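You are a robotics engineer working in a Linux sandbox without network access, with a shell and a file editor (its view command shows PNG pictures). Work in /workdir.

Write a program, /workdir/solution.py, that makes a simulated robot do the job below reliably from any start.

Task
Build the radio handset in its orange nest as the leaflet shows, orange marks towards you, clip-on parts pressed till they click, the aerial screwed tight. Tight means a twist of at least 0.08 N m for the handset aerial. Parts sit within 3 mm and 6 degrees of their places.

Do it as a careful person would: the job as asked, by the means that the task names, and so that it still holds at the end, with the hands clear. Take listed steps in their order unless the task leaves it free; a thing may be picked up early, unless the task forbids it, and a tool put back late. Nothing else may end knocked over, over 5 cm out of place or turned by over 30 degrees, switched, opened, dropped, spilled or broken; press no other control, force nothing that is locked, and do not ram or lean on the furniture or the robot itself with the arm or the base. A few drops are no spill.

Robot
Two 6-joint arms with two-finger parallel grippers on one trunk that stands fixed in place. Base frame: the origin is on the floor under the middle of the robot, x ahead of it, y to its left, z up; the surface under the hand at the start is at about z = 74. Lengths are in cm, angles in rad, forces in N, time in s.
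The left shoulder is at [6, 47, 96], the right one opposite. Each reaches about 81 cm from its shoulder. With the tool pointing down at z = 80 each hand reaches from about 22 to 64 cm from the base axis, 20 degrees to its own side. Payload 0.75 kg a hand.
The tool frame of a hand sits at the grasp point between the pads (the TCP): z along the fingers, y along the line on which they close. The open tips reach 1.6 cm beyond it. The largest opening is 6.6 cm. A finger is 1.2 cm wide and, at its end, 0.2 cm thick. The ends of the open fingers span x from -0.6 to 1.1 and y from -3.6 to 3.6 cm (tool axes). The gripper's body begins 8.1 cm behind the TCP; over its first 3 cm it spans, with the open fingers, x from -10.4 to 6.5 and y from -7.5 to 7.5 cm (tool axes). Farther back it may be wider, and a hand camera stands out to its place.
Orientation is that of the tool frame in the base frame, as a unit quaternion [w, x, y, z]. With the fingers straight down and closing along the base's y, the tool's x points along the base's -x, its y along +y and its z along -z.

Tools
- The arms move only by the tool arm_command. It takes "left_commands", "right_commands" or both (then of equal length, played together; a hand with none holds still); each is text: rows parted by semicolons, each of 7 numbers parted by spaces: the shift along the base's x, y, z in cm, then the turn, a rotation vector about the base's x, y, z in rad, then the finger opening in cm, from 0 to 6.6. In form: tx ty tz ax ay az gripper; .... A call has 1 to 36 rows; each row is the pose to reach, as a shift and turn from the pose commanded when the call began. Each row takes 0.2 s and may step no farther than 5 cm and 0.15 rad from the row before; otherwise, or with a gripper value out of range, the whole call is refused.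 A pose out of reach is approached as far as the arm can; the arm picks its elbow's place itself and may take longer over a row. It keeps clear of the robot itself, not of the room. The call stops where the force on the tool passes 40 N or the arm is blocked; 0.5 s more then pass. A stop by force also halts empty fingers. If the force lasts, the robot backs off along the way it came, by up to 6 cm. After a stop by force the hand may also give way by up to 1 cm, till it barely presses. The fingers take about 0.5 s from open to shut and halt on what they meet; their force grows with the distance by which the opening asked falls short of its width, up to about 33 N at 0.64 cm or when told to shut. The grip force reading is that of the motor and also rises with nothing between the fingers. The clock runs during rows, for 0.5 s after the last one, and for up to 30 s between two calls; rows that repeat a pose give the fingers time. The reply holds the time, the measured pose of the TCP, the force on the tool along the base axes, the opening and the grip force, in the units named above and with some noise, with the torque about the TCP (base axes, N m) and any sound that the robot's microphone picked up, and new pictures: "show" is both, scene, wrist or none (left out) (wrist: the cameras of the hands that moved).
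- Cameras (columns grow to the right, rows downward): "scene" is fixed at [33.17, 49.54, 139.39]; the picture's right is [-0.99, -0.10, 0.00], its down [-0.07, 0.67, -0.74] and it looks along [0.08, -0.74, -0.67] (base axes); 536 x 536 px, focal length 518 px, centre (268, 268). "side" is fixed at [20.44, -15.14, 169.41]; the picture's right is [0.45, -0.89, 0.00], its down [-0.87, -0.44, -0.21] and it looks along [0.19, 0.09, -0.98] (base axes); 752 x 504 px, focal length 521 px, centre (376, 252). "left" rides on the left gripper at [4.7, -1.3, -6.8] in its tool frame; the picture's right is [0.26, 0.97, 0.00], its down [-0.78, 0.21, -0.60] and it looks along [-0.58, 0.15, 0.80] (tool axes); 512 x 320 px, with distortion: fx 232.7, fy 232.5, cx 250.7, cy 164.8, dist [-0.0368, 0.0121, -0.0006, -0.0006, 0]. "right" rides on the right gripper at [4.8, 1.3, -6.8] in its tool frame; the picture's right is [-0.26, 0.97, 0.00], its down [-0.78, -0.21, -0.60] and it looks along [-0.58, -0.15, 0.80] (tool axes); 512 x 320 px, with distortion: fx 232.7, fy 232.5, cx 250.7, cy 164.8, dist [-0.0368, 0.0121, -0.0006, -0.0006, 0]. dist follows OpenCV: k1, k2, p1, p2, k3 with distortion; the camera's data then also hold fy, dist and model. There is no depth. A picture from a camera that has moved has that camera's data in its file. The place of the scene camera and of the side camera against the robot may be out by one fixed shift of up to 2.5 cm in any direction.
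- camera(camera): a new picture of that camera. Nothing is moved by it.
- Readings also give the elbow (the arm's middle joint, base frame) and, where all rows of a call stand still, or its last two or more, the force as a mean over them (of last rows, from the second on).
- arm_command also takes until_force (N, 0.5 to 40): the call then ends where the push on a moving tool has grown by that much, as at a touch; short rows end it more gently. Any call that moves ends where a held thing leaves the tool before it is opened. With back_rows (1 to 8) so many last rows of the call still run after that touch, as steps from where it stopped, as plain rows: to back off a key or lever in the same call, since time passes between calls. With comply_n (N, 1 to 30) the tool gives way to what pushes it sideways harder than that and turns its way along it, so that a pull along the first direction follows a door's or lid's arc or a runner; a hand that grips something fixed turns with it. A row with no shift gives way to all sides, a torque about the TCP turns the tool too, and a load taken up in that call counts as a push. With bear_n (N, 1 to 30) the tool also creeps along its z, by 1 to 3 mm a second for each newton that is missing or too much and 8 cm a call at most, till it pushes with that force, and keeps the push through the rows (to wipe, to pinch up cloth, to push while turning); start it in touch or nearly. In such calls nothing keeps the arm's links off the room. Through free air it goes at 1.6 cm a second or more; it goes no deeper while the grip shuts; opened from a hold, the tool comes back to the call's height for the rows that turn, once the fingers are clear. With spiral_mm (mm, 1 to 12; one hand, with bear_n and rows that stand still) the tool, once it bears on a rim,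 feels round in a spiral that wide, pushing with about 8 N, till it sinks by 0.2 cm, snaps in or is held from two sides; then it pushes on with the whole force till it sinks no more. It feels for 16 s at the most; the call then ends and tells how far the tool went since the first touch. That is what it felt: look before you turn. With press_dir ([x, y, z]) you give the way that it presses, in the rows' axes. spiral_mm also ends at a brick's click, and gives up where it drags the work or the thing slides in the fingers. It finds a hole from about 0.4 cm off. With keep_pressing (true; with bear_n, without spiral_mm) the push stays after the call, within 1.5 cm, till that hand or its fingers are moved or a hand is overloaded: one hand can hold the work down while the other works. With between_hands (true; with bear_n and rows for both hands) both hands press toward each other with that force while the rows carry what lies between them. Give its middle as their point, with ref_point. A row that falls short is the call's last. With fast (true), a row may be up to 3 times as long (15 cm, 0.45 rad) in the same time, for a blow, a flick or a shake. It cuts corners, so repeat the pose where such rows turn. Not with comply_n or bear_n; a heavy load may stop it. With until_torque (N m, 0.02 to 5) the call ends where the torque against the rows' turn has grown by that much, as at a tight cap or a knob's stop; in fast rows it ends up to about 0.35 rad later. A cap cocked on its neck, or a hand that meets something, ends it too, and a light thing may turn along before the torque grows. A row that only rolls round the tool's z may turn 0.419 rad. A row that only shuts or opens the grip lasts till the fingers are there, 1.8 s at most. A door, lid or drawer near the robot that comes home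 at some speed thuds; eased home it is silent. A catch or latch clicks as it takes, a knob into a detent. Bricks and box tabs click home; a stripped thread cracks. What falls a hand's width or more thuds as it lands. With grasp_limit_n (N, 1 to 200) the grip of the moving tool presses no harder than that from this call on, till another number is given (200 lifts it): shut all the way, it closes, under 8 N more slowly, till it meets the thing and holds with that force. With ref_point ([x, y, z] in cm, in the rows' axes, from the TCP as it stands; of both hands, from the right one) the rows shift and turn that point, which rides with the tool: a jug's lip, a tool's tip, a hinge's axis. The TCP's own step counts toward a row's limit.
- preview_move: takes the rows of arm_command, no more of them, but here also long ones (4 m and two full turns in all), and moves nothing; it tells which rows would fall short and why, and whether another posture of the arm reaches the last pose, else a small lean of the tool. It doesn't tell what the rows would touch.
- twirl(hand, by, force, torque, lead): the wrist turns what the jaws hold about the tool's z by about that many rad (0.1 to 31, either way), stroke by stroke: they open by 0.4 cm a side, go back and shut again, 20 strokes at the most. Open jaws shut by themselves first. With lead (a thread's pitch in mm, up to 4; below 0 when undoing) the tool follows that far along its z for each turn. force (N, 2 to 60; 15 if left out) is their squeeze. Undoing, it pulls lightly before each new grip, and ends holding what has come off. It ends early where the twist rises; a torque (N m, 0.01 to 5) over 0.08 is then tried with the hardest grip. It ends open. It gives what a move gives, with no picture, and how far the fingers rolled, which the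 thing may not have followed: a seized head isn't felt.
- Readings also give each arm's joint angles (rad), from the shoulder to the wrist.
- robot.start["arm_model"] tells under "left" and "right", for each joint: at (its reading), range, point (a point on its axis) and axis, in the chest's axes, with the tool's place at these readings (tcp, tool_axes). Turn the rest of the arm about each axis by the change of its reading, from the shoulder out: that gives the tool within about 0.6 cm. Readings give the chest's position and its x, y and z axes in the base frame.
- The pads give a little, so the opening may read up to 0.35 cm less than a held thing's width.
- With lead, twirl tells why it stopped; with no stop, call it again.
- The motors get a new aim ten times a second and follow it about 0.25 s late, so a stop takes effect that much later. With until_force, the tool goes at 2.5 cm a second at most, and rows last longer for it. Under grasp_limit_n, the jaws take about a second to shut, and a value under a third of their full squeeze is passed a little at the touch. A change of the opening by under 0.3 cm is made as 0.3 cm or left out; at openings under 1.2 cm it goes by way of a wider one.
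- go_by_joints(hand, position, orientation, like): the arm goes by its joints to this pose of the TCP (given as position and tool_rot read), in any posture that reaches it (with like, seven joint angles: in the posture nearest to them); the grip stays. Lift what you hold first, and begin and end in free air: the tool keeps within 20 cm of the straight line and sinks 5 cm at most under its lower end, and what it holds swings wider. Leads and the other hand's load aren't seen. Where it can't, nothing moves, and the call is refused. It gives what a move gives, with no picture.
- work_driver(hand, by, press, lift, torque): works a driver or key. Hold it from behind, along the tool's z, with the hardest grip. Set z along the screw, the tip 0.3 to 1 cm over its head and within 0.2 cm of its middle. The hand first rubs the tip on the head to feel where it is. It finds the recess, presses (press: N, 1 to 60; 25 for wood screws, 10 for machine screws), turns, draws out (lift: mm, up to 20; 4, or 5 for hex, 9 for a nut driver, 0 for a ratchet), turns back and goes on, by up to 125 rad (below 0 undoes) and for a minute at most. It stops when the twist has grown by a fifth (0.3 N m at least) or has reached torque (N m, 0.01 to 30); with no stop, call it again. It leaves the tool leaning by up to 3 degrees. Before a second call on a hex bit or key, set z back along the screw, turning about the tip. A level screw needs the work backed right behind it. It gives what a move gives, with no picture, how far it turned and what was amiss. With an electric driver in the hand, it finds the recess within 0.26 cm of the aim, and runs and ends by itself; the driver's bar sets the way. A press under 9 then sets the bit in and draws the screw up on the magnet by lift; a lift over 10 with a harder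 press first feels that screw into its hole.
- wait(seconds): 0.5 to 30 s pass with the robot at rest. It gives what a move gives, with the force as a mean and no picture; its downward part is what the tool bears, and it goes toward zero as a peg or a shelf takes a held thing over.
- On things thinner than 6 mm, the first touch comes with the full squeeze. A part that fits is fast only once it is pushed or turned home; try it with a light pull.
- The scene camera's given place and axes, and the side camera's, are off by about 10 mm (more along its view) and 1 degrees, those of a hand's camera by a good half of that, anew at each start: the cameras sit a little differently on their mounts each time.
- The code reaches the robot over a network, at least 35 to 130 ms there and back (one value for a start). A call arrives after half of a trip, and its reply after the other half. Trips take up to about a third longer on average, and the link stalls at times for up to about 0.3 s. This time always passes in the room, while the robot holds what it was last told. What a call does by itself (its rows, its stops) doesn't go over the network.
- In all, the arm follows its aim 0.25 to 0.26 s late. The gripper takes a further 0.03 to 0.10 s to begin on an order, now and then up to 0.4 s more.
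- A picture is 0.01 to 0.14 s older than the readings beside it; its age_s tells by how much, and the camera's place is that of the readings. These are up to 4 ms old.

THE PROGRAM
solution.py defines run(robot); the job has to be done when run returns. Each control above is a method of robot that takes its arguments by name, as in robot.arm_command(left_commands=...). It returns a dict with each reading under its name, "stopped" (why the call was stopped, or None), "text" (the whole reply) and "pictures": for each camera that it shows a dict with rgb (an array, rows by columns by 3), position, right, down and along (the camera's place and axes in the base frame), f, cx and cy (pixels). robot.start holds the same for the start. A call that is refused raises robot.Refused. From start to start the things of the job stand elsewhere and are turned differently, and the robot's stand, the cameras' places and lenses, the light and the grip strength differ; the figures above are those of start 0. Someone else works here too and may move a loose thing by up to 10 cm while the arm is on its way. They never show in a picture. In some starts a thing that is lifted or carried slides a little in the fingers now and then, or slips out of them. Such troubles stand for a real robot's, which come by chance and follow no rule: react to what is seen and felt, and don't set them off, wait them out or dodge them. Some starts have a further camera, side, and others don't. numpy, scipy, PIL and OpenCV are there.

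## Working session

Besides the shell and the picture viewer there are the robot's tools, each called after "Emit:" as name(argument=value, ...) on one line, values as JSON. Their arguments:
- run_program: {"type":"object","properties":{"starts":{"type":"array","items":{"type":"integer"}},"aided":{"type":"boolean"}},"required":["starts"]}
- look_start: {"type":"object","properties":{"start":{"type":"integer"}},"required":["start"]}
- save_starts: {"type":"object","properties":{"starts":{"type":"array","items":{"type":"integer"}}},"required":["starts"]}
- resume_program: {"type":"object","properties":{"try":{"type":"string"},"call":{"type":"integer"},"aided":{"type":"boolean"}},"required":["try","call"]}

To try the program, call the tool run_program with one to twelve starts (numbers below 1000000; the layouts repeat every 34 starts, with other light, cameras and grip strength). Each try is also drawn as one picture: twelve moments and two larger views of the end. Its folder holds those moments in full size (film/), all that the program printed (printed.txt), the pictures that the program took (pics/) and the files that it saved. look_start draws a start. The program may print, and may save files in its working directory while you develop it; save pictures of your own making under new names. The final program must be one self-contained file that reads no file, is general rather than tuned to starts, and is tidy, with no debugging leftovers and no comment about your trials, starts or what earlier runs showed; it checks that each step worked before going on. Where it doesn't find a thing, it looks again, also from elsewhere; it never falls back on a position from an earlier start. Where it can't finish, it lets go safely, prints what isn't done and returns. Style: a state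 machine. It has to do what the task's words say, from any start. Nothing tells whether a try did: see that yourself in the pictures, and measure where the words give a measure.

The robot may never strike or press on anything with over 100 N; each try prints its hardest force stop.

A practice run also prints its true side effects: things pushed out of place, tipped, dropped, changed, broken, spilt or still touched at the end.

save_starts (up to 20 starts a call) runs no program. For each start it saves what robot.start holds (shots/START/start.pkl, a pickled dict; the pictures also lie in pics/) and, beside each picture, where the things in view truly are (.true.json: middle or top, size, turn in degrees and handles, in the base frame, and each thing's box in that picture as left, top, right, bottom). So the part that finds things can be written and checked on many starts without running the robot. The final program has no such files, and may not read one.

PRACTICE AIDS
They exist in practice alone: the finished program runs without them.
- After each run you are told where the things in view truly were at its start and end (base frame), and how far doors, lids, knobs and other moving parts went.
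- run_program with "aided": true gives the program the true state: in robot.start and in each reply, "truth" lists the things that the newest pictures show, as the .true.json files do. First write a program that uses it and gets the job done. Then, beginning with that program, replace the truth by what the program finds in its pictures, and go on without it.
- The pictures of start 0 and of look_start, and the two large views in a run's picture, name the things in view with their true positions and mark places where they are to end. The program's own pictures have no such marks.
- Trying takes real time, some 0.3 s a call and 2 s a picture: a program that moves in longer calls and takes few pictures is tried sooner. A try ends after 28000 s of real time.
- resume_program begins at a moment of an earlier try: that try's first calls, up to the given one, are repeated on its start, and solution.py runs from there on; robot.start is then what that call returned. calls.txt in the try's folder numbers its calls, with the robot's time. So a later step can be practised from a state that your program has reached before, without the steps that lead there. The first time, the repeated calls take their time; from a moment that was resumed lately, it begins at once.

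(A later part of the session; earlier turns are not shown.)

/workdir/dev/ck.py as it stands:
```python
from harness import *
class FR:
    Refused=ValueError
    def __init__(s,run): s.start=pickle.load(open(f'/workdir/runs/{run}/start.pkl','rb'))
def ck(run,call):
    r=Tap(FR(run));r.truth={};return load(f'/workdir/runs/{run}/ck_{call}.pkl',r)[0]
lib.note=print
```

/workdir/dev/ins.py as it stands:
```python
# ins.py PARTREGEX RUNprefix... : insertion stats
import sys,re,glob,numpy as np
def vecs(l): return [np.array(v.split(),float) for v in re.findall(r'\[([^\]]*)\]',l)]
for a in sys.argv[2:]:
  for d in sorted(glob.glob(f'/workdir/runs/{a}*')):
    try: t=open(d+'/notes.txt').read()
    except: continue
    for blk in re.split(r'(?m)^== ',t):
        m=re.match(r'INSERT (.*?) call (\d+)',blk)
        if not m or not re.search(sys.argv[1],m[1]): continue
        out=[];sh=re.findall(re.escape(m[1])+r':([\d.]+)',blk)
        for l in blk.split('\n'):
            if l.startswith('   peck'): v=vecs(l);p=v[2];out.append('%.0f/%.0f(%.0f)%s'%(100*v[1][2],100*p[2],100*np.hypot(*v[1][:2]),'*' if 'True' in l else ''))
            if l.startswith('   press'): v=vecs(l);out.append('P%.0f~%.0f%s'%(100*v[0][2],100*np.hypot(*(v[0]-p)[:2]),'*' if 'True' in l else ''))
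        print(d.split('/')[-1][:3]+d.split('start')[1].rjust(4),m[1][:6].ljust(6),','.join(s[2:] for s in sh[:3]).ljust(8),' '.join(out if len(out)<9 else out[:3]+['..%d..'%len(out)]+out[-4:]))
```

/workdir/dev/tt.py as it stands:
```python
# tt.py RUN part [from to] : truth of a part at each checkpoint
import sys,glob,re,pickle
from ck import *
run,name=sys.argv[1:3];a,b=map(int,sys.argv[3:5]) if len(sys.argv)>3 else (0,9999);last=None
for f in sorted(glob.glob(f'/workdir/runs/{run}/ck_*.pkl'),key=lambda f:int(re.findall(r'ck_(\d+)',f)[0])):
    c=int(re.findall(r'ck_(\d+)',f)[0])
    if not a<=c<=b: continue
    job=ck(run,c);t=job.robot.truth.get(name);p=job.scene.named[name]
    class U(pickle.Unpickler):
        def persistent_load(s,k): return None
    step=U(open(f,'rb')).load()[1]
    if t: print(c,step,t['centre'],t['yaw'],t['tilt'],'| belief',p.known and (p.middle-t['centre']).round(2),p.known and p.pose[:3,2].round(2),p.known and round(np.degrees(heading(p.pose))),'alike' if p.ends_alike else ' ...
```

Emit:
run_program(starts=[111,114,128,109,113,116], aided=true)

```text
start 111: the program ran to its end; ended at 938 s after 329 calls; force stops 0; side effects: none; picture: runs/053_start111/film.png
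truly, at the start (base frame, cm): handset case middle [35.2, 3.5, 74.8], turned -127.0 degrees; nine-volt battery middle [37.6, -18.0, 74.8], turned -111.0 degrees; circuit board middle [53.3, 20.6, 74.8], turned -137.0 degrees; radio crystal middle [34.9, -8.1, 74.4], turned 33.0 degrees; green power button middle [56.4, 11.8, 74.6], turned -42.0 degrees; blue stick unit middle [46.6, 10.5, 75.3], turned 14.0 degrees; yellow stick unit middle [50.5, -23.6, 75.3], turned -133.0 degrees; handset cover middle [58.8, -5.6, 76.0], turned -79.0 degrees; handset aerial middle [58.8, -18.5, 78.5], turned -102.0 degrees; red lamp lens middle [30.0, 20.8, 74.7], turned -32.0 degrees; blue thumb cap middle [29.2, -20.5, 74.7], turned -77.0 degrees; yellow thumb cap middle [50.2, -18.4, 74.7], turned 176.0 degrees; new white gear middle [40.2, 35.5, 75.1], turned -90.0 degrees; green gear middle [47.2, 45.9, 76.2], turned -90.0 degrees
truly, at the end (base frame, cm): handset case middle [46.7, -3.1, 75.4], turned -90.0 degrees; nine-volt battery middle [46.8, -3.2, 75.8], turned -90.0 degrees; circuit board middle [46.7, -3.1, 76.6], turned -90.0 degrees; radio crystal middle [47.8, -3.1, 77.7], turned 90.0 degrees; green power button middle [45.4, -4.2, 78.3], turned 136.0 degrees; blue stick unit middle [46.7, 1.1, 78.6], turned 180.0 degrees; yellow stick unit middle [46.7, -7.3, 78.6], turned -90.0 degrees; handset cover middle [46.7, -3.1, 77.8], turned -90.0 degrees; handset aerial middle [48.2, -3.1, 83.5], turned -26.0 degrees; red lamp lens middle [45.3, -1.8, 79.7], turned -168.0 degrees; blue thumb cap middle [46.7, 1.1, 80.3], turned 119.0 degrees; yellow thumb cap middle [46.7, -7.3, 80.3], turned -170.0 degrees; red thumb nut middle [47.2, 52.0, 80.3], turned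 -90.0 degrees; new white gear middle [40.2, 35.5, 75.1], turned -90.0 degrees; clear bridge middle [47.2, 52.0, 79.1], turned -90.0 degrees; green gear middle [47.2, 45.9, 76.2], turned -90.0 degrees
The handset is built.

start 114: the program ran to its end; ended at 1079 s after 339 calls; force stops 0; side effects: none; picture: runs/053_start114/film.png
truly, at the start (base frame, cm): handset case middle [39.0, -31.7, 74.8], turned -175.0 degrees; nine-volt battery middle [52.1, -29.3, 74.8], turned 103.0 degrees; circuit board middle [36.0, 17.5, 74.8], turned -133.0 degrees; radio crystal middle [51.2, -22.5, 74.4], turned -74.0 degrees; green power button middle [45.0, 6.6, 74.6], turned -58.0 degrees; blue stick unit middle [40.7, -16.3, 75.3], turned -69.0 degrees; yellow stick unit middle [34.1, -11.0, 75.3], turned -106.0 degrees; handset cover middle [57.8, -9.9, 76.0], turned 84.0 degrees; handset aerial middle [57.1, -23.1, 78.5], turned -119.0 degrees; red lamp lens middle [57.1, 1.7, 74.7], turned -178.0 degrees; blue thumb cap middle [38.5, 6.8, 74.7], turned 39.0 degrees; yellow thumb cap middle [46.9, -24.9, 74.7], turned 76.0 degrees; new white gear middle [40.2, 30.5, 75.1], turned -90.0 degrees; green gear middle [47.2, 40.9, 76.2], turned -90.0 degrees
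truly, at the end (base frame, cm): handset case middle [46.7, -8.0, 75.4], turned -90.0 degrees; nine-volt battery middle [46.7, -8.1, 75.8], turned -90.0 degrees; circuit board middle [46.7, -8.0, 76.6], turned -90.0 degrees; radio crystal middle [47.8, -8.0, 77.7], turned 89.0 degrees; green power button middle [45.4, -9.1, 78.3], turned 167.0 degrees; blue stick unit middle [46.7, -3.8, 78.6], turned 180.0 degrees; yellow stick unit middle [46.7, -12.2, 78.6], turned -90.0 degrees; handset cover middle [46.7, -8.0, 77.8], turned -90.0 degrees; handset aerial middle [48.2, -8.0, 83.5], turned -107.0 degrees; red lamp lens middle [45.3, -6.7, 79.7], turned -149.0 degrees; blue thumb cap middle [46.7, -3.8, 80.3], turned -22.0 degrees; yellow thumb cap middle [46.7, -12.2, 80.3], turned 109.0 degrees; red thumb nut middle [47.2, 47.0, 80.3], turned -90.0 degrees; clear bridge middle [47.2, 47.0, 79.1], turned -90.0 degrees; blue gear middle [47.2, 47.0, 76.8], turned -90.0 degrees; green gear middle [47.2, 40.9, 76.2], turned -90.0 degrees
The handset is built.

start 128: the program ran to its end; ended at 1054 s after 364 calls; force stops 1, the hardest at 40 N; side effects: none; picture: runs/053_start128/film.png
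truly, at the start (base frame, cm): handset case middle [42.9, 21.4, 74.8], turned -143.0 degrees; nine-volt battery middle [35.2, 8.5, 74.8], turned -85.0 degrees; circuit board middle [47.5, 11.0, 74.8], turned -1.0 degrees; radio crystal middle [53.2, -21.4, 74.4], turned 31.0 degrees; green power button middle [40.3, -13.1, 74.6], turned -100.0 degrees; blue stick unit middle [32.0, -7.8, 75.3], turned 92.0 degrees; yellow stick unit middle [35.4, -0.3, 75.3], turned 15.0 degrees; handset cover middle [61.0, -3.7, 76.0], turned -90.0 degrees; handset aerial middle [57.7, -18.4, 78.5], turned -117.0 degrees; red lamp lens middle [29.6, 9.6, 74.7], turned 35.0 degrees; blue thumb cap middle [39.4, -19.3, 74.7], turned -36.0 degrees; yellow thumb cap middle [44.7, -22.8, 74.7], turned -137.0 degrees; new white gear middle [40.2, 35.5, 75.1], turned -90.0 degrees
truly, at the end (base frame, cm): handset case middle [46.8, -3.0, 75.4], turned -90.0 degrees; nine-volt battery middle [46.7, -3.1, 75.8], turned -90.0 degrees; circuit board middle [46.8, -3.0, 76.6], turned -90.0 degrees; radio crystal middle [47.9, -3.0, 77.8], turned 90.0 degrees; green power button middle [45.5, -4.1, 78.3], turned -73.0 degrees; blue stick unit middle [46.8, 1.2, 78.6], turned 89.0 degrees; yellow stick unit middle [46.8, -7.2, 78.6], turned 180.0 degrees; handset cover middle [46.8, -3.0, 77.8], turned -90.0 degrees; handset aerial middle [48.3, -3.0, 83.5], turned -39.0 degrees; red lamp lens middle [45.4, -1.7, 79.7], turned -173.0 degrees; blue thumb cap middle [46.8, 1.2, 80.3], turned 39.0 degrees; yellow thumb cap middle [46.8, -7.2, 80.3], turned -121.0 degrees; clear bridge middle [47.2, 52.0, 79.1], turned -90.0 degrees; new white gear middle [40.2, 35.5, 75.1], turned -90.0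 degrees; blue gear middle [47.2, 52.0, 76.8], turned -90.0 degrees; orange gear middle [47.2, 49.2, 75.9], turned -90.0 degrees
Setback in PRESS_AGAIN: the right arm was stopped: stopped in row 3 (right hand): the force on the tool passed its limit at 40 N (the readings are from after the stop); the commanded pose is now the measured one
The handset is built.

start 109: the program ran to its end; ended at 1049 s after 363 calls; force stops 0; side effects: none; picture: runs/053_start109/film.png
truly, at the start (base frame, cm): handset case middle [30.2, -7.8, 74.8], turned -95.0 degrees; nine-volt battery middle [35.1, 9.1, 74.8], turned -168.0 degrees; circuit board middle [44.1, 21.8, 74.8], turned -4.0 degrees; radio crystal middle [39.8, -24.6, 74.4], turned 77.0 degrees; green power button middle [28.2, 26.7, 74.6], turned 130.0 degrees; blue stick unit middle [52.5, -25.8, 75.3], turned -69.0 degrees; yellow stick unit middle [44.9, 8.0, 75.3], turned 21.0 degrees; handset cover middle [52.1, 4.0, 76.0], turned -90.0 degrees; handset aerial middle [51.3, -12.9, 78.5], turned -69.0 degrees; red lamp lens middle [33.6, 23.8, 74.7], turned -162.0 degrees; blue thumb cap middle [47.8, -22.1, 74.7], turned -172.0 degrees; yellow thumb cap middle [33.5, 3.0, 74.7], turned 159.0 degrees; new white gear middle [35.2, 35.5, 75.1], turned -90.0 degrees; handset leaflet middle [69.6, -3.5, 87.3], turned -98.0 degrees; green gear middle [42.2, 45.9, 76.2], turned -90.0 degrees
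truly, at the end (base frame, cm): handset case middle [41.7, -3.1, 75.4], turned -90.0 degrees; nine-volt battery middle [41.7, -3.0, 75.8], turned -90.0 degrees; circuit board middle [41.7, -3.1, 76.6], turned -90.0 degrees; radio crystal middle [42.8, -3.1, 77.7], turned 89.0 degrees; green power button middle [40.4, -4.2, 78.3], turned 168.0 degrees; blue stick unit middle [41.7, 1.1, 78.6], turned -180.0 degrees; yellow stick unit middle [41.7, -7.3, 78.6], turned -90.0 degrees; handset cover middle [41.7, -3.1, 77.8], turned -90.0 degrees; handset aerial middle [43.2, -3.1, 83.5], turned -1.0 degrees; red lamp lens middle [40.3, -1.8, 79.7], turned -110.0 degrees; blue thumb cap middle [41.7, 1.1, 80.3], turned 159.0 degrees; yellow thumb cap middle [41.7, -7.3, 80.3], turned 160.0 degrees; red thumb nut middle [42.2, 52.0, 80.3], turned -90.0 degrees; clear bridge middle [42.2, 52.0, 79.1], turned -90.0 degrees; green gear middle [42.2, 45.9, 76.2], turned -90.0 degrees; new white gear middle [35.2, 35.5, 75.1], turned -90.0 degrees
The handset is built.

start 113: the program ran to its end; ended at 1098 s after 402 calls; force stops 0; side effects: none; picture: runs/053_start113/film.png
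truly, at the start (base frame, cm): handset case middle [36.3, -9.1, 74.8], turned 81.0 degrees; nine-volt battery middle [28.0, -7.4, 74.8], turned -117.0 degrees; circuit board middle [47.7, 12.0, 74.8], turned 6.0 degrees; radio crystal middle [40.6, -28.5, 74.4], turned -2.0 degrees; green power button middle [31.4, -23.9, 74.6], turned -136.0 degrees; blue stick unit middle [34.0, -29.8, 75.3], turned -137.0 degrees; yellow stick unit middle [42.7, -22.4, 75.3], turned -169.0 degrees; handset cover middle [58.8, -8.3, 76.0], turned -95.0 degrees; handset aerial middle [60.4, -19.8, 78.5], turned -62.0 degrees; red lamp lens middle [35.8, 6.1, 74.7], turned -97.0 degrees; blue thumb cap middle [39.3, 1.8, 74.7], turned -18.0 degrees; yellow thumb cap middle [29.4, -28.4, 74.7], turned -91.0 degrees; new white gear middle [40.2, 30.5, 75.1], turned -90.0 degrees
truly, at the end (base frame, cm): handset case middle [46.8, -8.1, 75.4], turned -90.0 degrees; nine-volt battery middle [46.8, -8.2, 75.8], turned -90.0 degrees; circuit board middle [46.8, -8.1, 76.6], turned -90.0 degrees; radio crystal middle [47.9, -8.1, 77.7], turned 90.0 degrees; green power button middle [45.5, -9.2, 78.3], turned -45.0 degrees; blue stick unit middle [46.8, -3.9, 78.6], turned 180.0 degrees; yellow stick unit middle [46.7, -12.3, 78.6], turned -90.0 degrees; handset cover middle [46.8, -8.1, 77.8], turned -90.0 degrees; handset aerial middle [48.3, -8.1, 83.5], turned 4.0 degrees; red lamp lens middle [45.4, -6.8, 79.7], turned -157.0 degrees; blue thumb cap middle [46.8, -3.9, 80.3], turned -75.0 degrees; yellow thumb cap middle [46.7, -12.3, 80.3], turned 60.0 degrees; red thumb nut middle [47.2, 47.0, 80.3], turned -90.0 degrees; clear bridge middle [47.2, 47.0, 79.1], turned -90.0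 degrees; blue gear middle [47.2, 47.0, 76.8], turned -90.0 degrees; gearbox case middle [47.2, 47.0, 77.6], turned -90.0 degrees
Setback in INSERT: the button does not go in
The handset is built.

start 116: the program ran to its end; ended at 1017 s after 356 calls; force stops 0; side effects: none; picture: runs/053_start116/film.png
truly, at the start (base frame, cm): handset case middle [34.3, -0.5, 74.8], turned 2.0 degrees; nine-volt battery middle [44.3, -20.6, 74.8], turned -30.0 degrees; circuit board middle [41.3, 25.1, 74.8], turned -22.0 degrees; radio crystal middle [34.3, -12.8, 74.4], turned 82.0 degrees; green power button middle [42.3, -15.7, 74.6], turned -163.0 degrees; blue stick unit middle [51.1, 14.5, 75.3], turned 150.0 degrees; yellow stick unit middle [36.9, -20.2, 75.3], turned 86.0 degrees; handset cover middle [56.4, 2.6, 76.0], turned -92.0 degrees; handset aerial middle [59.6, -14.3, 78.5], turned -102.0 degrees; red lamp lens middle [39.2, 5.6, 74.7], turned -166.0 degrees; blue thumb cap middle [35.6, 14.6, 74.7], turned -128.0 degrees; yellow thumb cap middle [50.2, -14.3, 74.7], turned -27.0 degrees; new white gear middle [40.2, 40.5, 75.1], turned -90.0 degrees; handset leaflet middle [72.7, -2.1, 87.3], turned -89.0 degrees
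truly, at the end (base frame, cm): handset case middle [46.6, 2.0, 75.4], turned -90.0 degrees; nine-volt battery middle [46.6, 1.9, 75.8], turned -90.0 degrees; circuit board middle [46.6, 2.0, 76.6], turned -90.0 degrees; radio crystal middle [47.7, 2.0, 77.7], turned -89.0 degrees; green power button middle [45.3, 0.9, 78.3], turned 177.0 degrees; blue stick unit middle [46.6, 6.2, 78.6], turned -180.0 degrees; yellow stick unit middle [46.7, -2.2, 78.6], turned -89.0 degrees; handset cover middle [46.6, 2.0, 77.8], turned -90.0 degrees; handset aerial middle [48.1, 2.0, 83.5], turned -86.0 degrees; red lamp lens middle [45.2, 3.3, 79.7], turned -152.0 degrees; blue thumb cap middle [46.6, 6.2, 80.3], turned 6.0 degrees; yellow thumb cap middle [46.7, -2.2, 80.3], turned -9.0 degrees; new white gear middle [40.2, 40.5, 75.1], turned -90.0 degrees; red thumb nut middle [47.2, 57.0, 80.3], turned -90.0 degrees; clear bridge middle [47.2, 57.0, 79.1], turned -90.0 degrees; green gear middle [47.2, 50.9, 76.2], turned -90.0 degrees
Setback in PICK: the board is not where it was
The board is not where it was thought to be.
The handset is built.
```

```bash
cd /workdir; grep -n "HEARD.*pop\|PRESS_AGAIN\|REVIEW\|review\|fitted\|STOP" runs/053_start128/notes.txt | cut -c1-200; grep -n -B14 -A3 "HEARD.*pop" runs/053_start128/notes.txt | cut -c1-200
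```

```text
67:>> The case is fitted.
97:>> The battery is fitted.
127:>> The board is fitted.
211:   HEARD pop
216:>> The crystal is fitted.
218:== REVIEW crystal call 120 t 434 cpu 148
220:   review board:0.84 nest:0.75 case:0.66 blue stick:0.78 yellow stick:0.73 crystal:0.93 button:0.95
221:== PRESS_AGAIN crystal call 121 t 438 cpu 150
228:   STOP stopped in row 3 (right hand): the force on the tool passed its limit at 40 N (the reading
229:>> Setback in PRESS_AGAIN: the right arm was stopped: stopped in row 3 (right hand): the force on the tool passed its limit at 40 N (the readings are from after the stop); the commanded pose is no
231:== PRESS_AGAIN crystal call 130 t 452 cpu 151
266:>> The button is fitted.
293:>> The blue stick is fitted.
336:>> The yellow stick is fitted.
382:>> The cover is fitted.
463:   STOP stopped in row 5 (right hand): the torque grew by the amount asked; the commanded pose is 
467:   STOP stopped in row 6 (right hand): the torque grew by the amount asked; the commanded pose is 
475:>> The aerial is fitted.
503:>> The lens is fitted.
531:>> The blue cap is fitted.
560:>> The yellow cap is fitted.
562:== REVIEW yellow cap call 360 t 1034 cpu 258
564:   review nest:0.78 cover:0.47 aerial:0.53 yellow cap:0.18 blue cap:0.21 lens:0.19 button:0.31 case:0.00
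566:   review cover:0.88 nest:0.71 yellow cap:0.91 lens:0.99 aerial:0.79 blue cap:0.69
197-   width 1.18 of 1.3 miss [-0.14 -0.06 -0.04] 31.5
198-   [v110]
199-   see blue stick:0.79 yellow stick:0.75 button:0.93 crystal:0.82 | [ 0.01 -0.    0.   -0.   -0.09 -0.02]
200-== INSERT crystal call 110 t 415 cpu 145
201-   vantage [0.  0.  0.2]
202-   [v111]
203-   see nest:0.94 board:0.60 cover:0.86 crystal:0.68 case:0.70 | [-0.   -0.    0.   -0.   -0.    0.07]
204-   peck [0. 0.] [ 0.   -0.02  0.21] [0.03 0.03 0.14] [-0.6 -1.8  9.9] False 1.18
205-   press 16 [0.04 0.03 0.1 ] [-1.6 -4.6 16.7] False
206-   press 22 [0.01 0.05 0.06] [ 1.7  3.6 22.2] False
207-   press 28 [-0.    0.06  0.03] [ 1.7  3.9 26.5] False
208-   HEARD snap
209-   press 33 [-0.02  0.05  0.  ] [ 2.   2.6 32.1] True
210-== RELEASE crystal call 117 t 430 cpu 147
211:   HEARD pop
212-   [v120]
213-   see nest:0.81 case:0.79 board:0.62 cover:0.85 crystal:0.50 | [-0.   -0.    0.   -0.02  0.   -0.  ]
214-   seated off [-0.   -0.    0.   -0.03 -0.   -0.  ]
```

```bash
cd /workdir; sed -n '/PICK button/,/button is fitted/p' runs/053_start113/notes.txt | grep -v "\[v" | cut -c1-190 | awk '/peck/{n++; if(n>5 && n<20) next} {print}' | head -70
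```

```text
== PICK button call 127 t 444 cpu 158
   see yellow cap:0.98 button:0.90 blue stick:0.88 | [ 0.01  0.   -0.    0.06  0.07  0.09]
   miss [-0.04 -0.01 -0.05]
   width 1.05 of 1.2 miss [-0.05 -0.05 -0.1 ] 32.8
   see blue stick:0.94 button:0.99 | [ 0.   -0.01  0.    0.   -0.01  0.06]
== INSERT button call 132 t 457 cpu 159
   vantage [-4.3  2.5  0. ]
   see board:0.67 case:0.72 nest:0.67 cover:0.85 crystal:0.61 button:0.95 | [ 0.   -0.    0.    0.    0.    0.02]
   see nest:0.94 board:0.76 cover:0.90 yellow stick:0.78 case:0.72 crystal:0.62 button:0.79 | [-0.    0.    0.    0.01 -0.    0.01]
   peck [0. 0.] [0.1  0.05 0.56] [0.11 0.05 0.54] [-0.2 -0.1 10.2] False 1.02
   peck [0. 0.] [ 0.04 -0.02  0.55] [ 0.04 -0.01  0.54] [1.4 1.7 8.9] False 1.02
   peck [-0.04  0.  ] [0.03 0.02 0.55] [0.03 0.02 0.54] [ 0.2 -0.5 10.3] False 1.02
   peck [-0.06 -0.02] [-0.04 -0.07  0.56] [-0.03 -0.05  0.55] [1.1 1.5 9.4] False 1.02
   peck [-0.06  0.04] [-0.05  0.01  0.57] [-0.03  0.06  0.55] [4.7 7.7 9.1] False 1.02
   vantage [-4.3  2.5  0. ]
   see board:0.68 case:0.75 nest:0.71 cover:0.87 crystal:0.54 button:0.97 | [-0.   -0.   -0.    0.01  0.    0.02]
   see nest:0.93 board:0.77 cover:0.91 yellow stick:0.76 case:0.71 crystal:0.63 button:0.80 | [ 0.    0.   -0.    0.    0.    0.01]
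   peck [-0.06 -0.08] [-0.08 -0.01  0.5 ] [-0.07  0.01  0.49] [-1.5 -4.5  9. ] False 1.02
   peck [-0.08 -0.1 ] [-0.11 -0.11  0.51] [-0.11 -0.1   0.49] [4.8 8.4 8.7] False 1.02
>> Setback in INSERT: the button does not go in
== RECOVER button call 178 t 553 cpu 170
   see yellow stick:0.86 button:0.99 | [-0.   -0.    0.   -0.01 -0.    0.03]
   miss [ 0.02 -0.04  0.01]
   see yellow stick:0.81 button:0.88 yellow cap:0.94 blue stick:0.77 | [-0.01 -0.    0.    0.01 -0.13  0.07]
== LOCATE button call 184 t 570 cpu 175
   see nest:0.89 blue stick:0.84 case:0.69 yellow cap:0.96 button:0.82 yellow stick:0.73 | [ 0.   -0.   -0.   -0.02  0.   -0.16]
   inspect button 0.82 0.87 0.4 [-3.14 -0.   -0.02 -0.13  0.    2.07]
== PLAN button call 185 t 574 cpu 177
   plan button [('right', 6.2, 45)]
== PICK button call 185 t 574 cpu 178
   see nest:0.82 board:0.74 case:0.67 button:0.95 cover:0.82 battery:0.78 | [-0.   -0.   -0.    0.01  0.02  0.01]
   miss [0.03 0.   0.02]
   width 1.05 of 1.2 miss [0.11 0.06 0.02] 33.2
   see nest:0.82 board:0.78 case:0.70 battery:0.49 button:0.99 cover:0.31 | [-0.   -0.01 -0.    0.08  0.   -0.07]
== INSERT button call 190 t 591 cpu 181
   vantage [-1.5  2.6  0. ]
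   see board:0.76 nest:0.75 case:0.66 blue cap:0.98 button:0.99 | [ 0.    0.01  0.   -0.01  0.    0.02]
   see board:0.69 nest:0.72 case:0.69 cover:0.96 button:0.97 | [-0.   -0.    0.   -0.   -0.   -0.01]
   HEARD snap
   peck [0. 0.] [-0.02  0.06  0.33] [-0.01 -0.    0.03] [4.5 2.6 7.5] True 1.05
== RELEASE button call 194 t 608 cpu 185
   see board:0.78 nest:0.72 case:0.77 cover:0.98 button:0.96 | [ 0.   -0.    0.   -0.02 -0.01  0.01]
   seated off [ 0.   -0.    0.   -0.02 -0.01  0.01]
== VERIFY button call 197 t 611 cpu 186
>> The button is fitted.
```

```bash
cd /workdir; sed -n '128,245p' runs/053_start128/notes.txt | grep -v "\[v" | cut -c1-190; python3 dev/tt.py 053_start128 crystal 60 150 2>&1 | cut -c1-120; sed -n '/LOCATE button/,/PICK button/p' runs/053_start113/notes.txt | head -12 | cut -c1-150
```

```text
   truth [46.6, -2.9, 76.6] -90.0 0
== LOCATE crystal call 70 t 273 cpu 101
   see cover:0.90 crystal:0.86 aerial:0.73 yellow cap:0.84 | [ 0.    0.07 -0.   -0.35  0.    0.36]
   inspect crystal 0.86 0.74 0.74 [ 0.   -1.47 -0.01  0.47  0.08  1.  ]
   see nest:0.76 case:0.69 button:0.84 yellow cap:0.95 blue stick:0.94 crystal:0.65 | [-0.    0.01 -0.   -0.08 -0.04 -0.05]
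   inspect crystal 0.65 0.68 0.68 [ 0.01 -1.48 -0.01  0.59  0.01  0.99]
== PLAN crystal call 73 t 292 cpu 106
   plan crystal [('right', 10.2, 45)]
== PICK crystal call 73 t 292 cpu 108
   see yellow cap:0.97 aerial:0.80 crystal:0.67 | [-0.    0.01  0.    0.02 -0.01  0.02]
   miss [-0.03 -0.04 -0.09]
   width 1.18 of 1.3 miss [-0.07 -0.2  -0.11] 32.3
   see aerial:0.75 yellow cap:0.94 crystal:0.94 | [ 0.    0.   -0.   -0.    0.04 -0.01]
== INSERT crystal call 78 t 307 cpu 109
   vantage [0.  0.  0.2]
   see nest:0.95 board:0.62 cover:0.88 crystal:0.66 case:0.76 | [ 0.01  0.   -0.   -0.    0.    0.  ]
   peck [0. 0.] [ 0.04 -0.    0.45] [-0.05 -0.14  0.09] [4.  4.7 7.7] False 1.18
   press 16 [-0.06 -0.15  0.06] [ 5.9  7.1 12.8] False
   press 22 [-0.04 -0.14  0.04] [ 5.7  6.9 21.5] False
   press 28 [-0.04 -0.13  0.  ] [ 3.2  3.5 26.4] False
   press 33 [-0.07 -0.12 -0.02] [ 1.2  1.5 31.9] False
== TURN_OVER crystal call 85 t 325 cpu 112
   see nest:0.81 board:0.74 case:0.76 cover:0.76 crystal:0.75 | [ 0.01  0.   -0.   -0.    0.01 -0.07]
   see board:0.62 nest:0.77 case:0.64 button:0.89 blue stick:0.88 blue cap:0.83 crystal:0.79 | [ 0.01 -0.    0.    0.    0.05 -0.1 ]
   miss [-0.13 -0.08 -0.19]
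   see board:0.59 nest:0.75 case:0.64 blue stick:0.93 blue cap:0.94 button:0.88 crystal:0.68 | [-0.   -0.02  0.    0.11  0.01 -0.08]
== LOCATE crystal call 91 t 342 cpu 119
   see blue stick:0.84 crystal:0.77 | [ 0.    0.01  0.   -0.23 -0.    0.25]
   inspect crystal 0.77 0.61 0.61 [-0.   -3.13 -0.01 -0.21  0.03  1.64]
   see nest:0.74 blue stick:0.86 blue cap:0.99 case:0.48 board:0.30 yellow cap:0.98 cover:0.92 button:0.98 crystal:0.82 | [-0.   -0.   -0.    0.1  -0.04  0.05]
   inspect crystal 0.82 0.67 0.67 [ 0.    0.02  0.02 -0.09 -0.38  0.27]
== PLAN crystal call 93 t 354 cpu 124
   plan crystal [('right', 1.2, 0), ('right', 9.3, 45)]
== PICK crystal call 93 t 354 cpu 127
   see nest:0.76 button:0.76 crystal:0.85 | [ 0.    0.    0.   -0.   -0.    0.03]
   miss [-0.01 -0.01 -0.02]
   width 1.18 of 1.3 miss [0.08 0.11 0.01] 31.9
   see nest:0.86 button:0.78 crystal:0.81 | [ 0.04  0.    0.   -0.    0.01 -0.06]
== LAY crystal call 98 t 371 cpu 129
   see yellow stick:0.77 button:0.90 blue stick:0.88 crystal:0.58 | [-0.02  0.   -0.    0.   -0.05  0.04]
   miss [ 0.05 -0.06 -0.14]
   see yellow stick:0.81 nest:0.97 button:0.93 blue stick:0.88 crystal:0.71 | [-0.    0.03  0.   -0.04 -0.    0.17]
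== LOCATE crystal call 103 t 385 cpu 131
   see blue stick:0.81 crystal:0.70 | [ 0.   -0.02  0.   -0.05  0.04 -0.04]
   inspect crystal 0.7 0.61 0.61 [-0.11  0.03  3.14 -0.04 -0.33  0.12]
   see nest:0.73 blue stick:0.84 blue cap:0.98 cover:0.92 case:0.58 yellow cap:0.99 button:0.93 crystal:0.74 board:0.50 | [-0.   -0.   -0.    0.02  0.04 -0.07]
   inspect crystal 0.74 0.64 0.64 [-2.19  0.01 -2.25 -0.76 -0.    0.51]
== PLAN crystal call 105 t 394 cpu 135
   plan crystal [('right', 9.3, 45)]
== PICK crystal call 105 t 394 cpu 143
   see yellow stick:0.73 button:0.88 blue stick:0.74 blue cap:0.96 crystal:0.59 | [ 0.   -0.   -0.    0.02 -0.05 -0.01]
   miss [-0.1  -0.06 -0.06]
   width 1.18 of 1.3 miss [-0.14 -0.06 -0.04] 31.5
   see blue stick:0.79 yellow stick:0.75 button:0.93 crystal:0.82 | [ 0.01 -0.    0.   -0.   -0.09 -0.02]
== INSERT crystal call 110 t 415 cpu 145
   vantage [0.  0.  0.2]
   see nest:0.94 board:0.60 cover:0.86 crystal:0.68 case:0.70 | [-0.   -0.    0.   -0.   -0.    0.07]
   peck [0. 0.] [ 0.   -0.02  0.21] [0.03 0.03 0.14] [-0.6 -1.8  9.9] False 1.18
   press 16 [0.04 0.03 0.1 ] [-1.6 -4.6 16.7] False
   press 22 [0.01 0.05 0.06] [ 1.7  3.6 22.2] False
   press 28 [-0.    0.06  0.03] [ 1.7  3.9 26.5] False
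   HEARD snap
   press 33 [-0.02  0.05  0.  ] [ 2.   2.6 32.1] True
== RELEASE crystal call 117 t 430 cpu 147
   HEARD pop
   see nest:0.81 case:0.79 board:0.62 cover:0.85 crystal:0.50 | [-0.   -0.    0.   -0.02  0.   -0.  ]
   seated off [-0.   -0.    0.   -0.03 -0.   -0.  ]
== VERIFY crystal call 120 t 434 cpu 148
>> The crystal is fitted.
   truth [47.8, -3.0, 77.8] 90.0 0
== REVIEW crystal call 120 t 434 cpu 148
   review board:0.84 nest:0.75 case:0.66 blue stick:0.78 yellow stick:0.73 crystal:0.93 button:0.95
== PRESS_AGAIN crystal call 121 t 438 cpu 150
   push 0.5 16.0
   landed [0.04 0.04 0.04]
   press 14 [-0.05 -0.03 -0.07] [-1.3  0.2 15. ] False
   press 21 [-0.18  0.03 -0.14] [-1.6 -1.6 19.8] False
   press 27 [-0.19  0.04 -0.17] [ 6.3  7.  27.2] False
   press 32 [-0.19  0.05 -0.18] [ 0.8  1.3 33.2] False
   STOP stopped in row 3 (right hand): the force on the tool passed its limit at 40 N (the reading
>> Setback in PRESS_AGAIN: the right arm was stopped: stopped in row 3 (right hand): the force on the tool passed its limit at 40 N (the readings are from after the stop); the commanded pose
== RECOVER crystal call 128 t 450 cpu 151
== PRESS_AGAIN crystal call 130 t 452 cpu 151
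   push 1.0 16.0
   landed [-0.08 -0.1  -0.02]
   press 14 [-0.08 -0.07 -0.07] [-4.8 -5.5 12.8] False
   press 21 [-0.07 -0.07 -0.11] [ 6.4  8.9 21.1] False
   press 27 [-0.05 -0.06 -0.16] [ 5.3  7.9 28.2] False
   press 32 [-0.05 -0.05 -0.19] [ 9.  11.8 31.9] False
   press 35 [-0.06 -0.06 -0.2 ] [-2.1 -2.2 35.7] False
== LOCATE button call 138 t 463 cpu 152
   see board:0.76 case:0.81 nest:0.69 blue stick:0.77 yellow stick:0.75 button:0.90 blue cap:0.97 | [ 0.   -0.01 -0.    0.04  0.01  0.01]
   inspect button 0.9 0.89 0.57 [ 0.01 -0.01 -0.    0.1   0.14 -0.05]
== PLAN button call 139 t 467 cpu 154
   plan button [('right', 7.0, 45)]
== PICK button call 139 t 467 cpu 155
67 RELEASE [53.2, -21.4, 74.4] 31.0 90 | belief [-0.65 -0.24  0.1 ] [-0.44  0.9  -0.  ] -154 alike
70 LOCATE [53.2, -21.4, 74.4] 31.0 90 | belief [-0.66 -0.21  0.1 ] [-0.44  0.9  -0.  ] -154 alike
73 PICK [53.2, -21.4, 74.4] 31.0 90 | belief [-0.58  0.11  0.07] [-0.51  0.86  0.  ] -149 alike
78 INSERT [53.1, -21.7, 75.8] 32.0 90 | belief [-0.66  0.22  0.06] [ 0.52 -0.86 -0.01] 31 alike
85 TURN_OVER [47.7, -3.1, 77.7] -91.0 180 | belief [-0.71  0.02  0.04] [-0.    0.01 -1.  ] -90 alike
91 LOCATE [33.6, -15.8, 74.4] -150.0 90 | belief [-0.81 -0.41  0.05] [-0.49  0.87  0.  ] -151 
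93 PICK [33.6, -15.8, 74.4] -150.0 90 | belief [-0.88 -0.1  -0.04] [-0.5   0.87  0.  ] -150 
98 LAY [33.7, -15.6, 75.9] -150.0 90 | belief [-0.81 -0.26 -0.1 ] [-0.5   0.87  0.04] 30 
103 LOCATE [33.9, -16.0, 74.4] 75.0 90 | belief [-0.87 -0.22 -0.  ] [ 0.96 -0.29 -0.  ] -107 
105 PICK [33.9, -16.0, 74.4] 75.0 90 | belief [-0.97 -0.14 -0.11] [ 0.96 -0.27 -0.  ] -105 
110 INSERT [33.7, -16.1, 75.9] 75.0 90 | belief [-0.91 -0.2  -0.07] [ 0.97 -0.26  0.01] -105 
117 RELEASE [47.7, -3.0, 77.7] 89.0 0 | belief [-0.84 -0.1  -0.09] [ 0.   -0.01  1.  ] -91 
120 REVIEW [47.8, -3.0, 77.8] 90.0 0 | belief [-0.92 -0.12 -0.19] [-0.  0.  1.] -90 
121 PRESS_AGAIN [47.8, -3.0, 77.8] 90.0 0 | belief [-0.91 -0.13 -0.21] [0. 0. 1.] -90 
128 RECOVER [47.8, -2.9, 77.8] 90.0 4 | belief [-0.91 -0.23 -0.21] [0. 0. 1.] -90 
130 PRESS_AGAIN [47.9, -2.9, 77.8] 90.0 0 | belief [-1.01 -0.23 -0.21] [0. 0. 1.] -90 
138 LOCATE [47.8, -2.9, 77.8] 90.0 0 | belief [-0.91 -0.23 -0.21] [0. 0. 1.] -90 
139 PICK [47.8, -2.9, 77.8] 90.0 0 | belief [-0.92 -0.23 -0.23] [0. 0. 1.] -90 
144 INSERT [47.8, -2.9, 77.8] 90.0 0 | belief [-0.94 -0.24 -0.22] [0. 0. 1.] -90 
149 RELEASE [47.8, -3.0, 77.8] 90.0 0 | belief [-0.94 -0.15 -0.23] [0. 0. 1.] -90 
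== LOCATE button call 124 t 430 cpu 152
   [v125]
   see blue stick:0.86 yellow cap:0.99 button:0.84 yellow stick:0.75 | [-0.    0.   -0.   -0.   -0.   -0.01]
   inspect button 0.84 0.9 0.05 [ 3.14 -0.   -0.01  0.02 -0.07  2.37]
   [v126]
   see blue stick:0.90 yellow cap:0.98 button:0.79 | [-0.  0. -0. -0.  0. -0.]
   inspect button 0.79 0.84 0.07 [ 3.14 -0.   -0.    0.09 -0.04  2.32]
   [v127]
   see yellow cap:0.99 button:0.85 blue stick:0.64 | [-0.    0.   -0.    0.   -0.01  0.01]
   inspect button 0.85 0.72 0.1 [-3.14  0.    0.    0.11 -0.12  2.42]
   [v127]
== PLAN button call 127 t 444 cpu 156
```

```bash
cd /workdir/dev; python3 ins.py crystal 053 049 046 045 044 043 042 041 040 | grep "P" | cut -c1-150; awk '/^# 116 /,/^# 121 /' ../runs/053_start128/replies.txt | grep "^#\|right_position\|right_wrist\|right_width\|heard\|ft_torque" | cut -c1-140; grep -c "HEARD pop" ../runs/0[3-5]*/notes.txt | grep -v ":0"
```

```text
053 109 crysta 68       56/47(17) 38/19(1) P15~2 P-1~6 P-6~7 P-12~15
053 109 crysta 68       85/80(29) 77/76(23) 66/48(13) P34~6*
053 111 crysta 76       34/15(9) P3~4*
053 113 crysta 76       38/8(9) P7~2 P5~3 P3~4 P2~4
053 113 crysta          31/15(5) P3~2*
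053 114 crysta          34/31(10) 33/31(3) 32/25(7) P22~3 P19~4 P9~7 P-3~7
053 114 crysta          28/21(3) P17~1 P5~4*
053 116 crysta 73       44/7(6) P3~2 P-2~2 P-7~2 P-10~6
053 116 crysta 61       16/10(13) P5~5 P-12~15 P-24~21 P-64~39
053 116 crysta 74       51/46(15) 52/47(24) 53/18(8) P13~1 P3~4*
053 128 crysta 66       45/9(4) P6~1 P4~1 P0~1 P-2~3
053 128 crysta 68       21/14(2) P10~1 P6~3 P3~4 P0~5*
049 103 crysta 76       62/25(16) P21~2 P13~2 P-0~7 P-13~15
049 103 crysta 84,67    71/45(19) 49/46(9) 48/44(6) ..15.. 65/44(17) 70/68(18) 46/43(4) P29~8*
049 107 crysta          26/-4(2) P-8~3 P-10~6 P-19~7 P-22~8
049 107 crysta          36/16(12) P1~2*
049 111 crysta 76       23/18(11) P15~3 P4~0*
049 114 crysta 65       31/27(11) P26~4 P24~4 P12~0 P5~3
049 114 crysta 73       32/30(12) 22/1(6) P-1~1 P-3~1 P-6~5*
049 128 crysta 76       18/6(6) P1~1 P-7~1 P-12~2 P-16~2
049 128 crysta          98/46(19) 89/45(1) 94/39(11) 94/11(12) P-17~30 P-17~36 P-16~37 P-18~35
049 130 crysta 65       59/57(27) 54/46(11) 34/17(15) P15~1 P4~3 P-4~4 P-6~4
049 130 crysta 71       46/44(15) 43/16(9) P7~1*
044  76 crysta 55       63/51(18) 48/29(5) P28~3 P13~4 P-46~25
044  76 crysta          72/54(20) 57/54(16) 72/53(14) ..12.. 82/79(25) 76/73(20) 52/48(9) P39~6*
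044  84 crysta          30/22(11) P11~5*
044  88 crysta 72       48/17(16) P15~3 P13~6 P9~7 P5~5
044  88 crysta 72       52/22(20) P21~2 P8~6*
044  90 crysta          32/0(6) P-3~1 P-6~5 P-10~6 P-14~6
044  90 crysta          29/24(2) P12~5*
044  95 crysta          45/28(6) P16~1*
044  97 crysta 57       32/28(11) P24~4 P20~7 P-0~15 P-4~15
044  97 crysta 75       26/19(9) P16~1 P2~2*
040 112 crysta          71/44(32) 44/35(21) 45/44(15) ..10.. P0~2 P-5~2 P-8~3 P-9~4
040 112 crysta          24/0(7) P-2~1 P-5~2 ..27.. P-2~4 P-2~6 25/-34(3) P-36~1
040 112 crysta          54/52(29) 42/12(6) P9~2 ..57.. P12~3 P11~3 P10~3 P7~4
040 112 crysta          38/36(26) 29/0(8) P-4~3 P-7~4 P-11~3 P-18~3
040 112 crysta 68       34/17(9) P-9~6*
040  71 crysta          44/42(9) 44/45(11) 27/13(5) P5~5*
040  72 crysta          17/14(9) P6~3*
040  87 crysta          34/-1(11) P-3~1 P-14~3 P-16~3 P-20~4
040  87 crysta          28/23(16) P12~7*
# 116 arm_command {} 
left_ft_torque: [-0.02, -0.02, 0.03]
right_position: [45.58, -2.5, 78.38]
right_wrist_force: [1.7, 3.9, 26.5]
right_ft_torque: [-0.09, -0.46, -0.08]
right_width: 1.18
# 117 arm_command {} 
left_ft_torque: [-0.01, -0.02, -0.01]
right_position: [45.56, -2.51, 78.36]
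right_wrist_force: [2.0, 2.6, 32.1]
right_ft_torque: [-0.22, -0.59, 0.13]
right_width: 1.19
heard: snap
# 118 arm_command {} 
left_ft_torque: [0.0, 0.01, 0.0]
right_position: [45.65, -2.53, 78.53]
right_wrist_force: [3.9, 7.7, -0.4]
right_ft_torque: [-0.08, 0.04, -0.12]
right_width: 1.18
heard: pop
# 119 arm_command {'grasp_limit_n': 200.0} 
left_ft_torque: [0.03, -0.01, 0.01]
right_position: [45.57, -2.35, 78.56]
right_wrist_force: [3.7, 7.4, -1.9]
right_ft_torque: [-0.14, -0.07, -0.05]
right_width: 1.97
# 120 arm_command {'show': 'wrist'} 
left_ft_torque: [0.01, 0.01, -0.02]
right_position: [45.57, -2.41, 81.41]
right_wrist_force: [5.5, 9.1, -6.4]
right_ft_torque: [0.1, -0.04, 0.08]
right_width: 1.97
# 121 arm_command {'show': 'wrist'} 
../runs/039_start36/notes.txt:1
../runs/040_start87/notes.txt:1
../runs/049_start107/notes.txt:1
../runs/049_start114/notes.txt:1
../runs/053_start128/notes.txt:1
```

```bash
cd /workdir; for r in 039_start36 040_start87 049_start107 049_start114; do echo "#### $r"; grep -v "\[v\|   see" runs/$r/notes.txt | grep -B7 -A12 "HEARD pop" | cut -c1-130; done
```

```text
#### 039_start36
   stroke 1.1 16.3 [0.04 0.04 0.11 0.18] [-0.01  0.02  0.03  0.06]  
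   stroke 1.09 17.4 [0.04 0.04 0.   0.18] [-0.    0.01 -0.08  0.01]  
   stroke 1.09 18.5 [ 0.09  0.04 -0.04  0.17] [ 0.05  0.01 -0.04  0.  ]  
   stroke 0.69 19.2 [-0.13 -0.03 -0.5   0.26] [-0.17 -0.08 -0.5   0.09] firm balked
   STOP stopped in row 4 (right hand): the torque grew by the amount asked; the commanded pose is 
   stroke 0.31 19.5 [ 0.1   0.06 -0.14 -0.19] [ 0.06  0.02 -0.14 -0.36] firm balked
   STOP stopped in row 4 (right hand): the held thing left the tool; the commanded pose is now the
   HEARD pop
>> Setback in SCREW: the right arm was stopped: stopped in row 4 (right hand): the held thing left the tool; the commanded pose is
== RECOVER aerial call 250 t 836 cpu 263
   HEARD snap
   seated off [ 0.   -0.    0.   -0.02 -0.    0.02]
== LOCATE aerial call 255 t 843 cpu 264
   inspect aerial 0.91 0.91 0.6 [-0.    0.   -0.02  0.14 -0.   -0.16]
== PLAN aerial call 256 t 848 cpu 266
   plan aerial [('left', 2.3, -22)]
== PICK aerial call 256 t 848 cpu 267
   miss [ 0.07 -0.06  0.08]
   width 1.84 of 1.9 miss [ 0.07 -0.05 -0.02] 32.8
== SCREW aerial call 261 t 866 cpu 269
#### 040_start87
   vantage [0.  0.  0.2]
   peck [0. 0.] [0.1  0.1  0.14] [0.14 0.08 0.06] [-7.3 -6.2 10.1] False 2.48
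   press 16 [0.15 0.07 0.03] [-4.  -3.1 18. ] False
   press 22 [ 0.14  0.06 -0.04] [-2.8 -2.2 22.7] False
   HEARD snap
   press 28 [ 0.07 -0.02 -0.17] [-6.6 -4.5 28. ] True
== RELEASE yellow stick call 211 t 669 cpu 224
   HEARD pop
   seated off [-0.   -0.    0.01 -0.04  0.05  0.03]
== VERIFY yellow stick call 214 t 672 cpu 226
>> The yellow stick is fitted.
   truth [46.8, 2.9, 78.7] -89.0 0
== REVIEW yellow stick call 214 t 672 cpu 226
   review nest:0.75 board:0.76 case:0.59 yellow stick:0.75 blue stick:0.70 cover:0.83 crystal:0.93 button:0.67 aerial:0.81
== PRESS_AGAIN yellow stick call 215 t 677 cpu 228
>> Setback in PRESS_AGAIN: there is no room to press on the board
== RECOVER yellow stick call 215 t 677 cpu 228
== PRESS_AGAIN yellow stick call 215 t 677 cpu 228
   push 2.1 -32.0
   landed [0.2  0.03 0.  ]
#### 049_start107
== INSERT blue stick call 173 t 584 cpu 213
   vantage [0.  0.  0.1]
   peck [0. 0.] [ 0.03 -0.08  0.24] [ 0.02 -0.04  0.03] [ 3.3 -5.   7.9] False 2.48
   press 16 [-0.01 -0.05 -0.01] [-2.6  3.9 15.9] False
   HEARD snap
   press 22 [-0.01 -0.03 -0.13] [ 1.8 -1.8 20.7] True
== RELEASE blue stick call 178 t 601 cpu 216
   HEARD pop
   seated off [ 0.   -0.    0.   -0.06  0.02  0.03]
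== VERIFY blue stick call 181 t 606 cpu 218
>> The blue stick is fitted.
   truth [51.7, 6.2, 78.7] -180.0 0
== REVIEW blue stick call 181 t 606 cpu 218
   review nest:0.80 board:0.83 cover:0.89 blue stick:0.74 case:0.55 yellow stick:0.73 crystal:0.59 button:0.47
== PRESS_AGAIN blue stick call 182 t 610 cpu 221
   push 0.7 -16.0
   landed [0.02 0.15 0.13]
   press 14 [-0.01  0.18  0.02] [ 5.2 -4.4 14.1] False
   HEARD snap
   press 21 [-0.02  0.19 -0.07] [ 2.3 -2.7 21. ] True
#### 049_start114
   peck [0. 0.] [-0.05  0.11  0.32] [-0.05  0.12  0.3 ] [ 0.4  0.6 10.3] False 1.19
   peck [0. 0.] [ 0.05 -0.03  0.22] [ 0.01 -0.07  0.01] [3.  5.4 8.2] False 1.19
   press 16 [ 0.01 -0.06 -0.01] [ 2.3  4.4 15.5] False
   press 22 [ 0.01 -0.06 -0.03] [ 2.4  2.8 21.8] False
   HEARD snap
   press 28 [ 0.04 -0.03 -0.06] [ 2.   1.5 26.2] True
== RELEASE crystal call 123 t 481 cpu 184
   HEARD pop
   seated off [ 0.   -0.   -0.   -0.04 -0.    0.  ]
== VERIFY crystal call 126 t 485 cpu 186
>> The crystal is fitted.
   truth [47.8, -8.0, 77.8] 89.0 0
== REVIEW crystal call 126 t 485 cpu 186
   review board:0.81 nest:0.82 cover:0.91 case:0.69 button:0.94 crystal:0.69 blue stick:0.54
== PRESS_AGAIN crystal call 127 t 490 cpu 188
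   push 0.2 -8.0
   landed [0.05 0.02 0.05]
   press 14 [-0.07 -0.12 -0.05] [-4.4 -4.2 12.1] False
   press 21 [-0.08 -0.09 -0.08] [ 5.5  4.2 19.2] False
   HEARD snap
```

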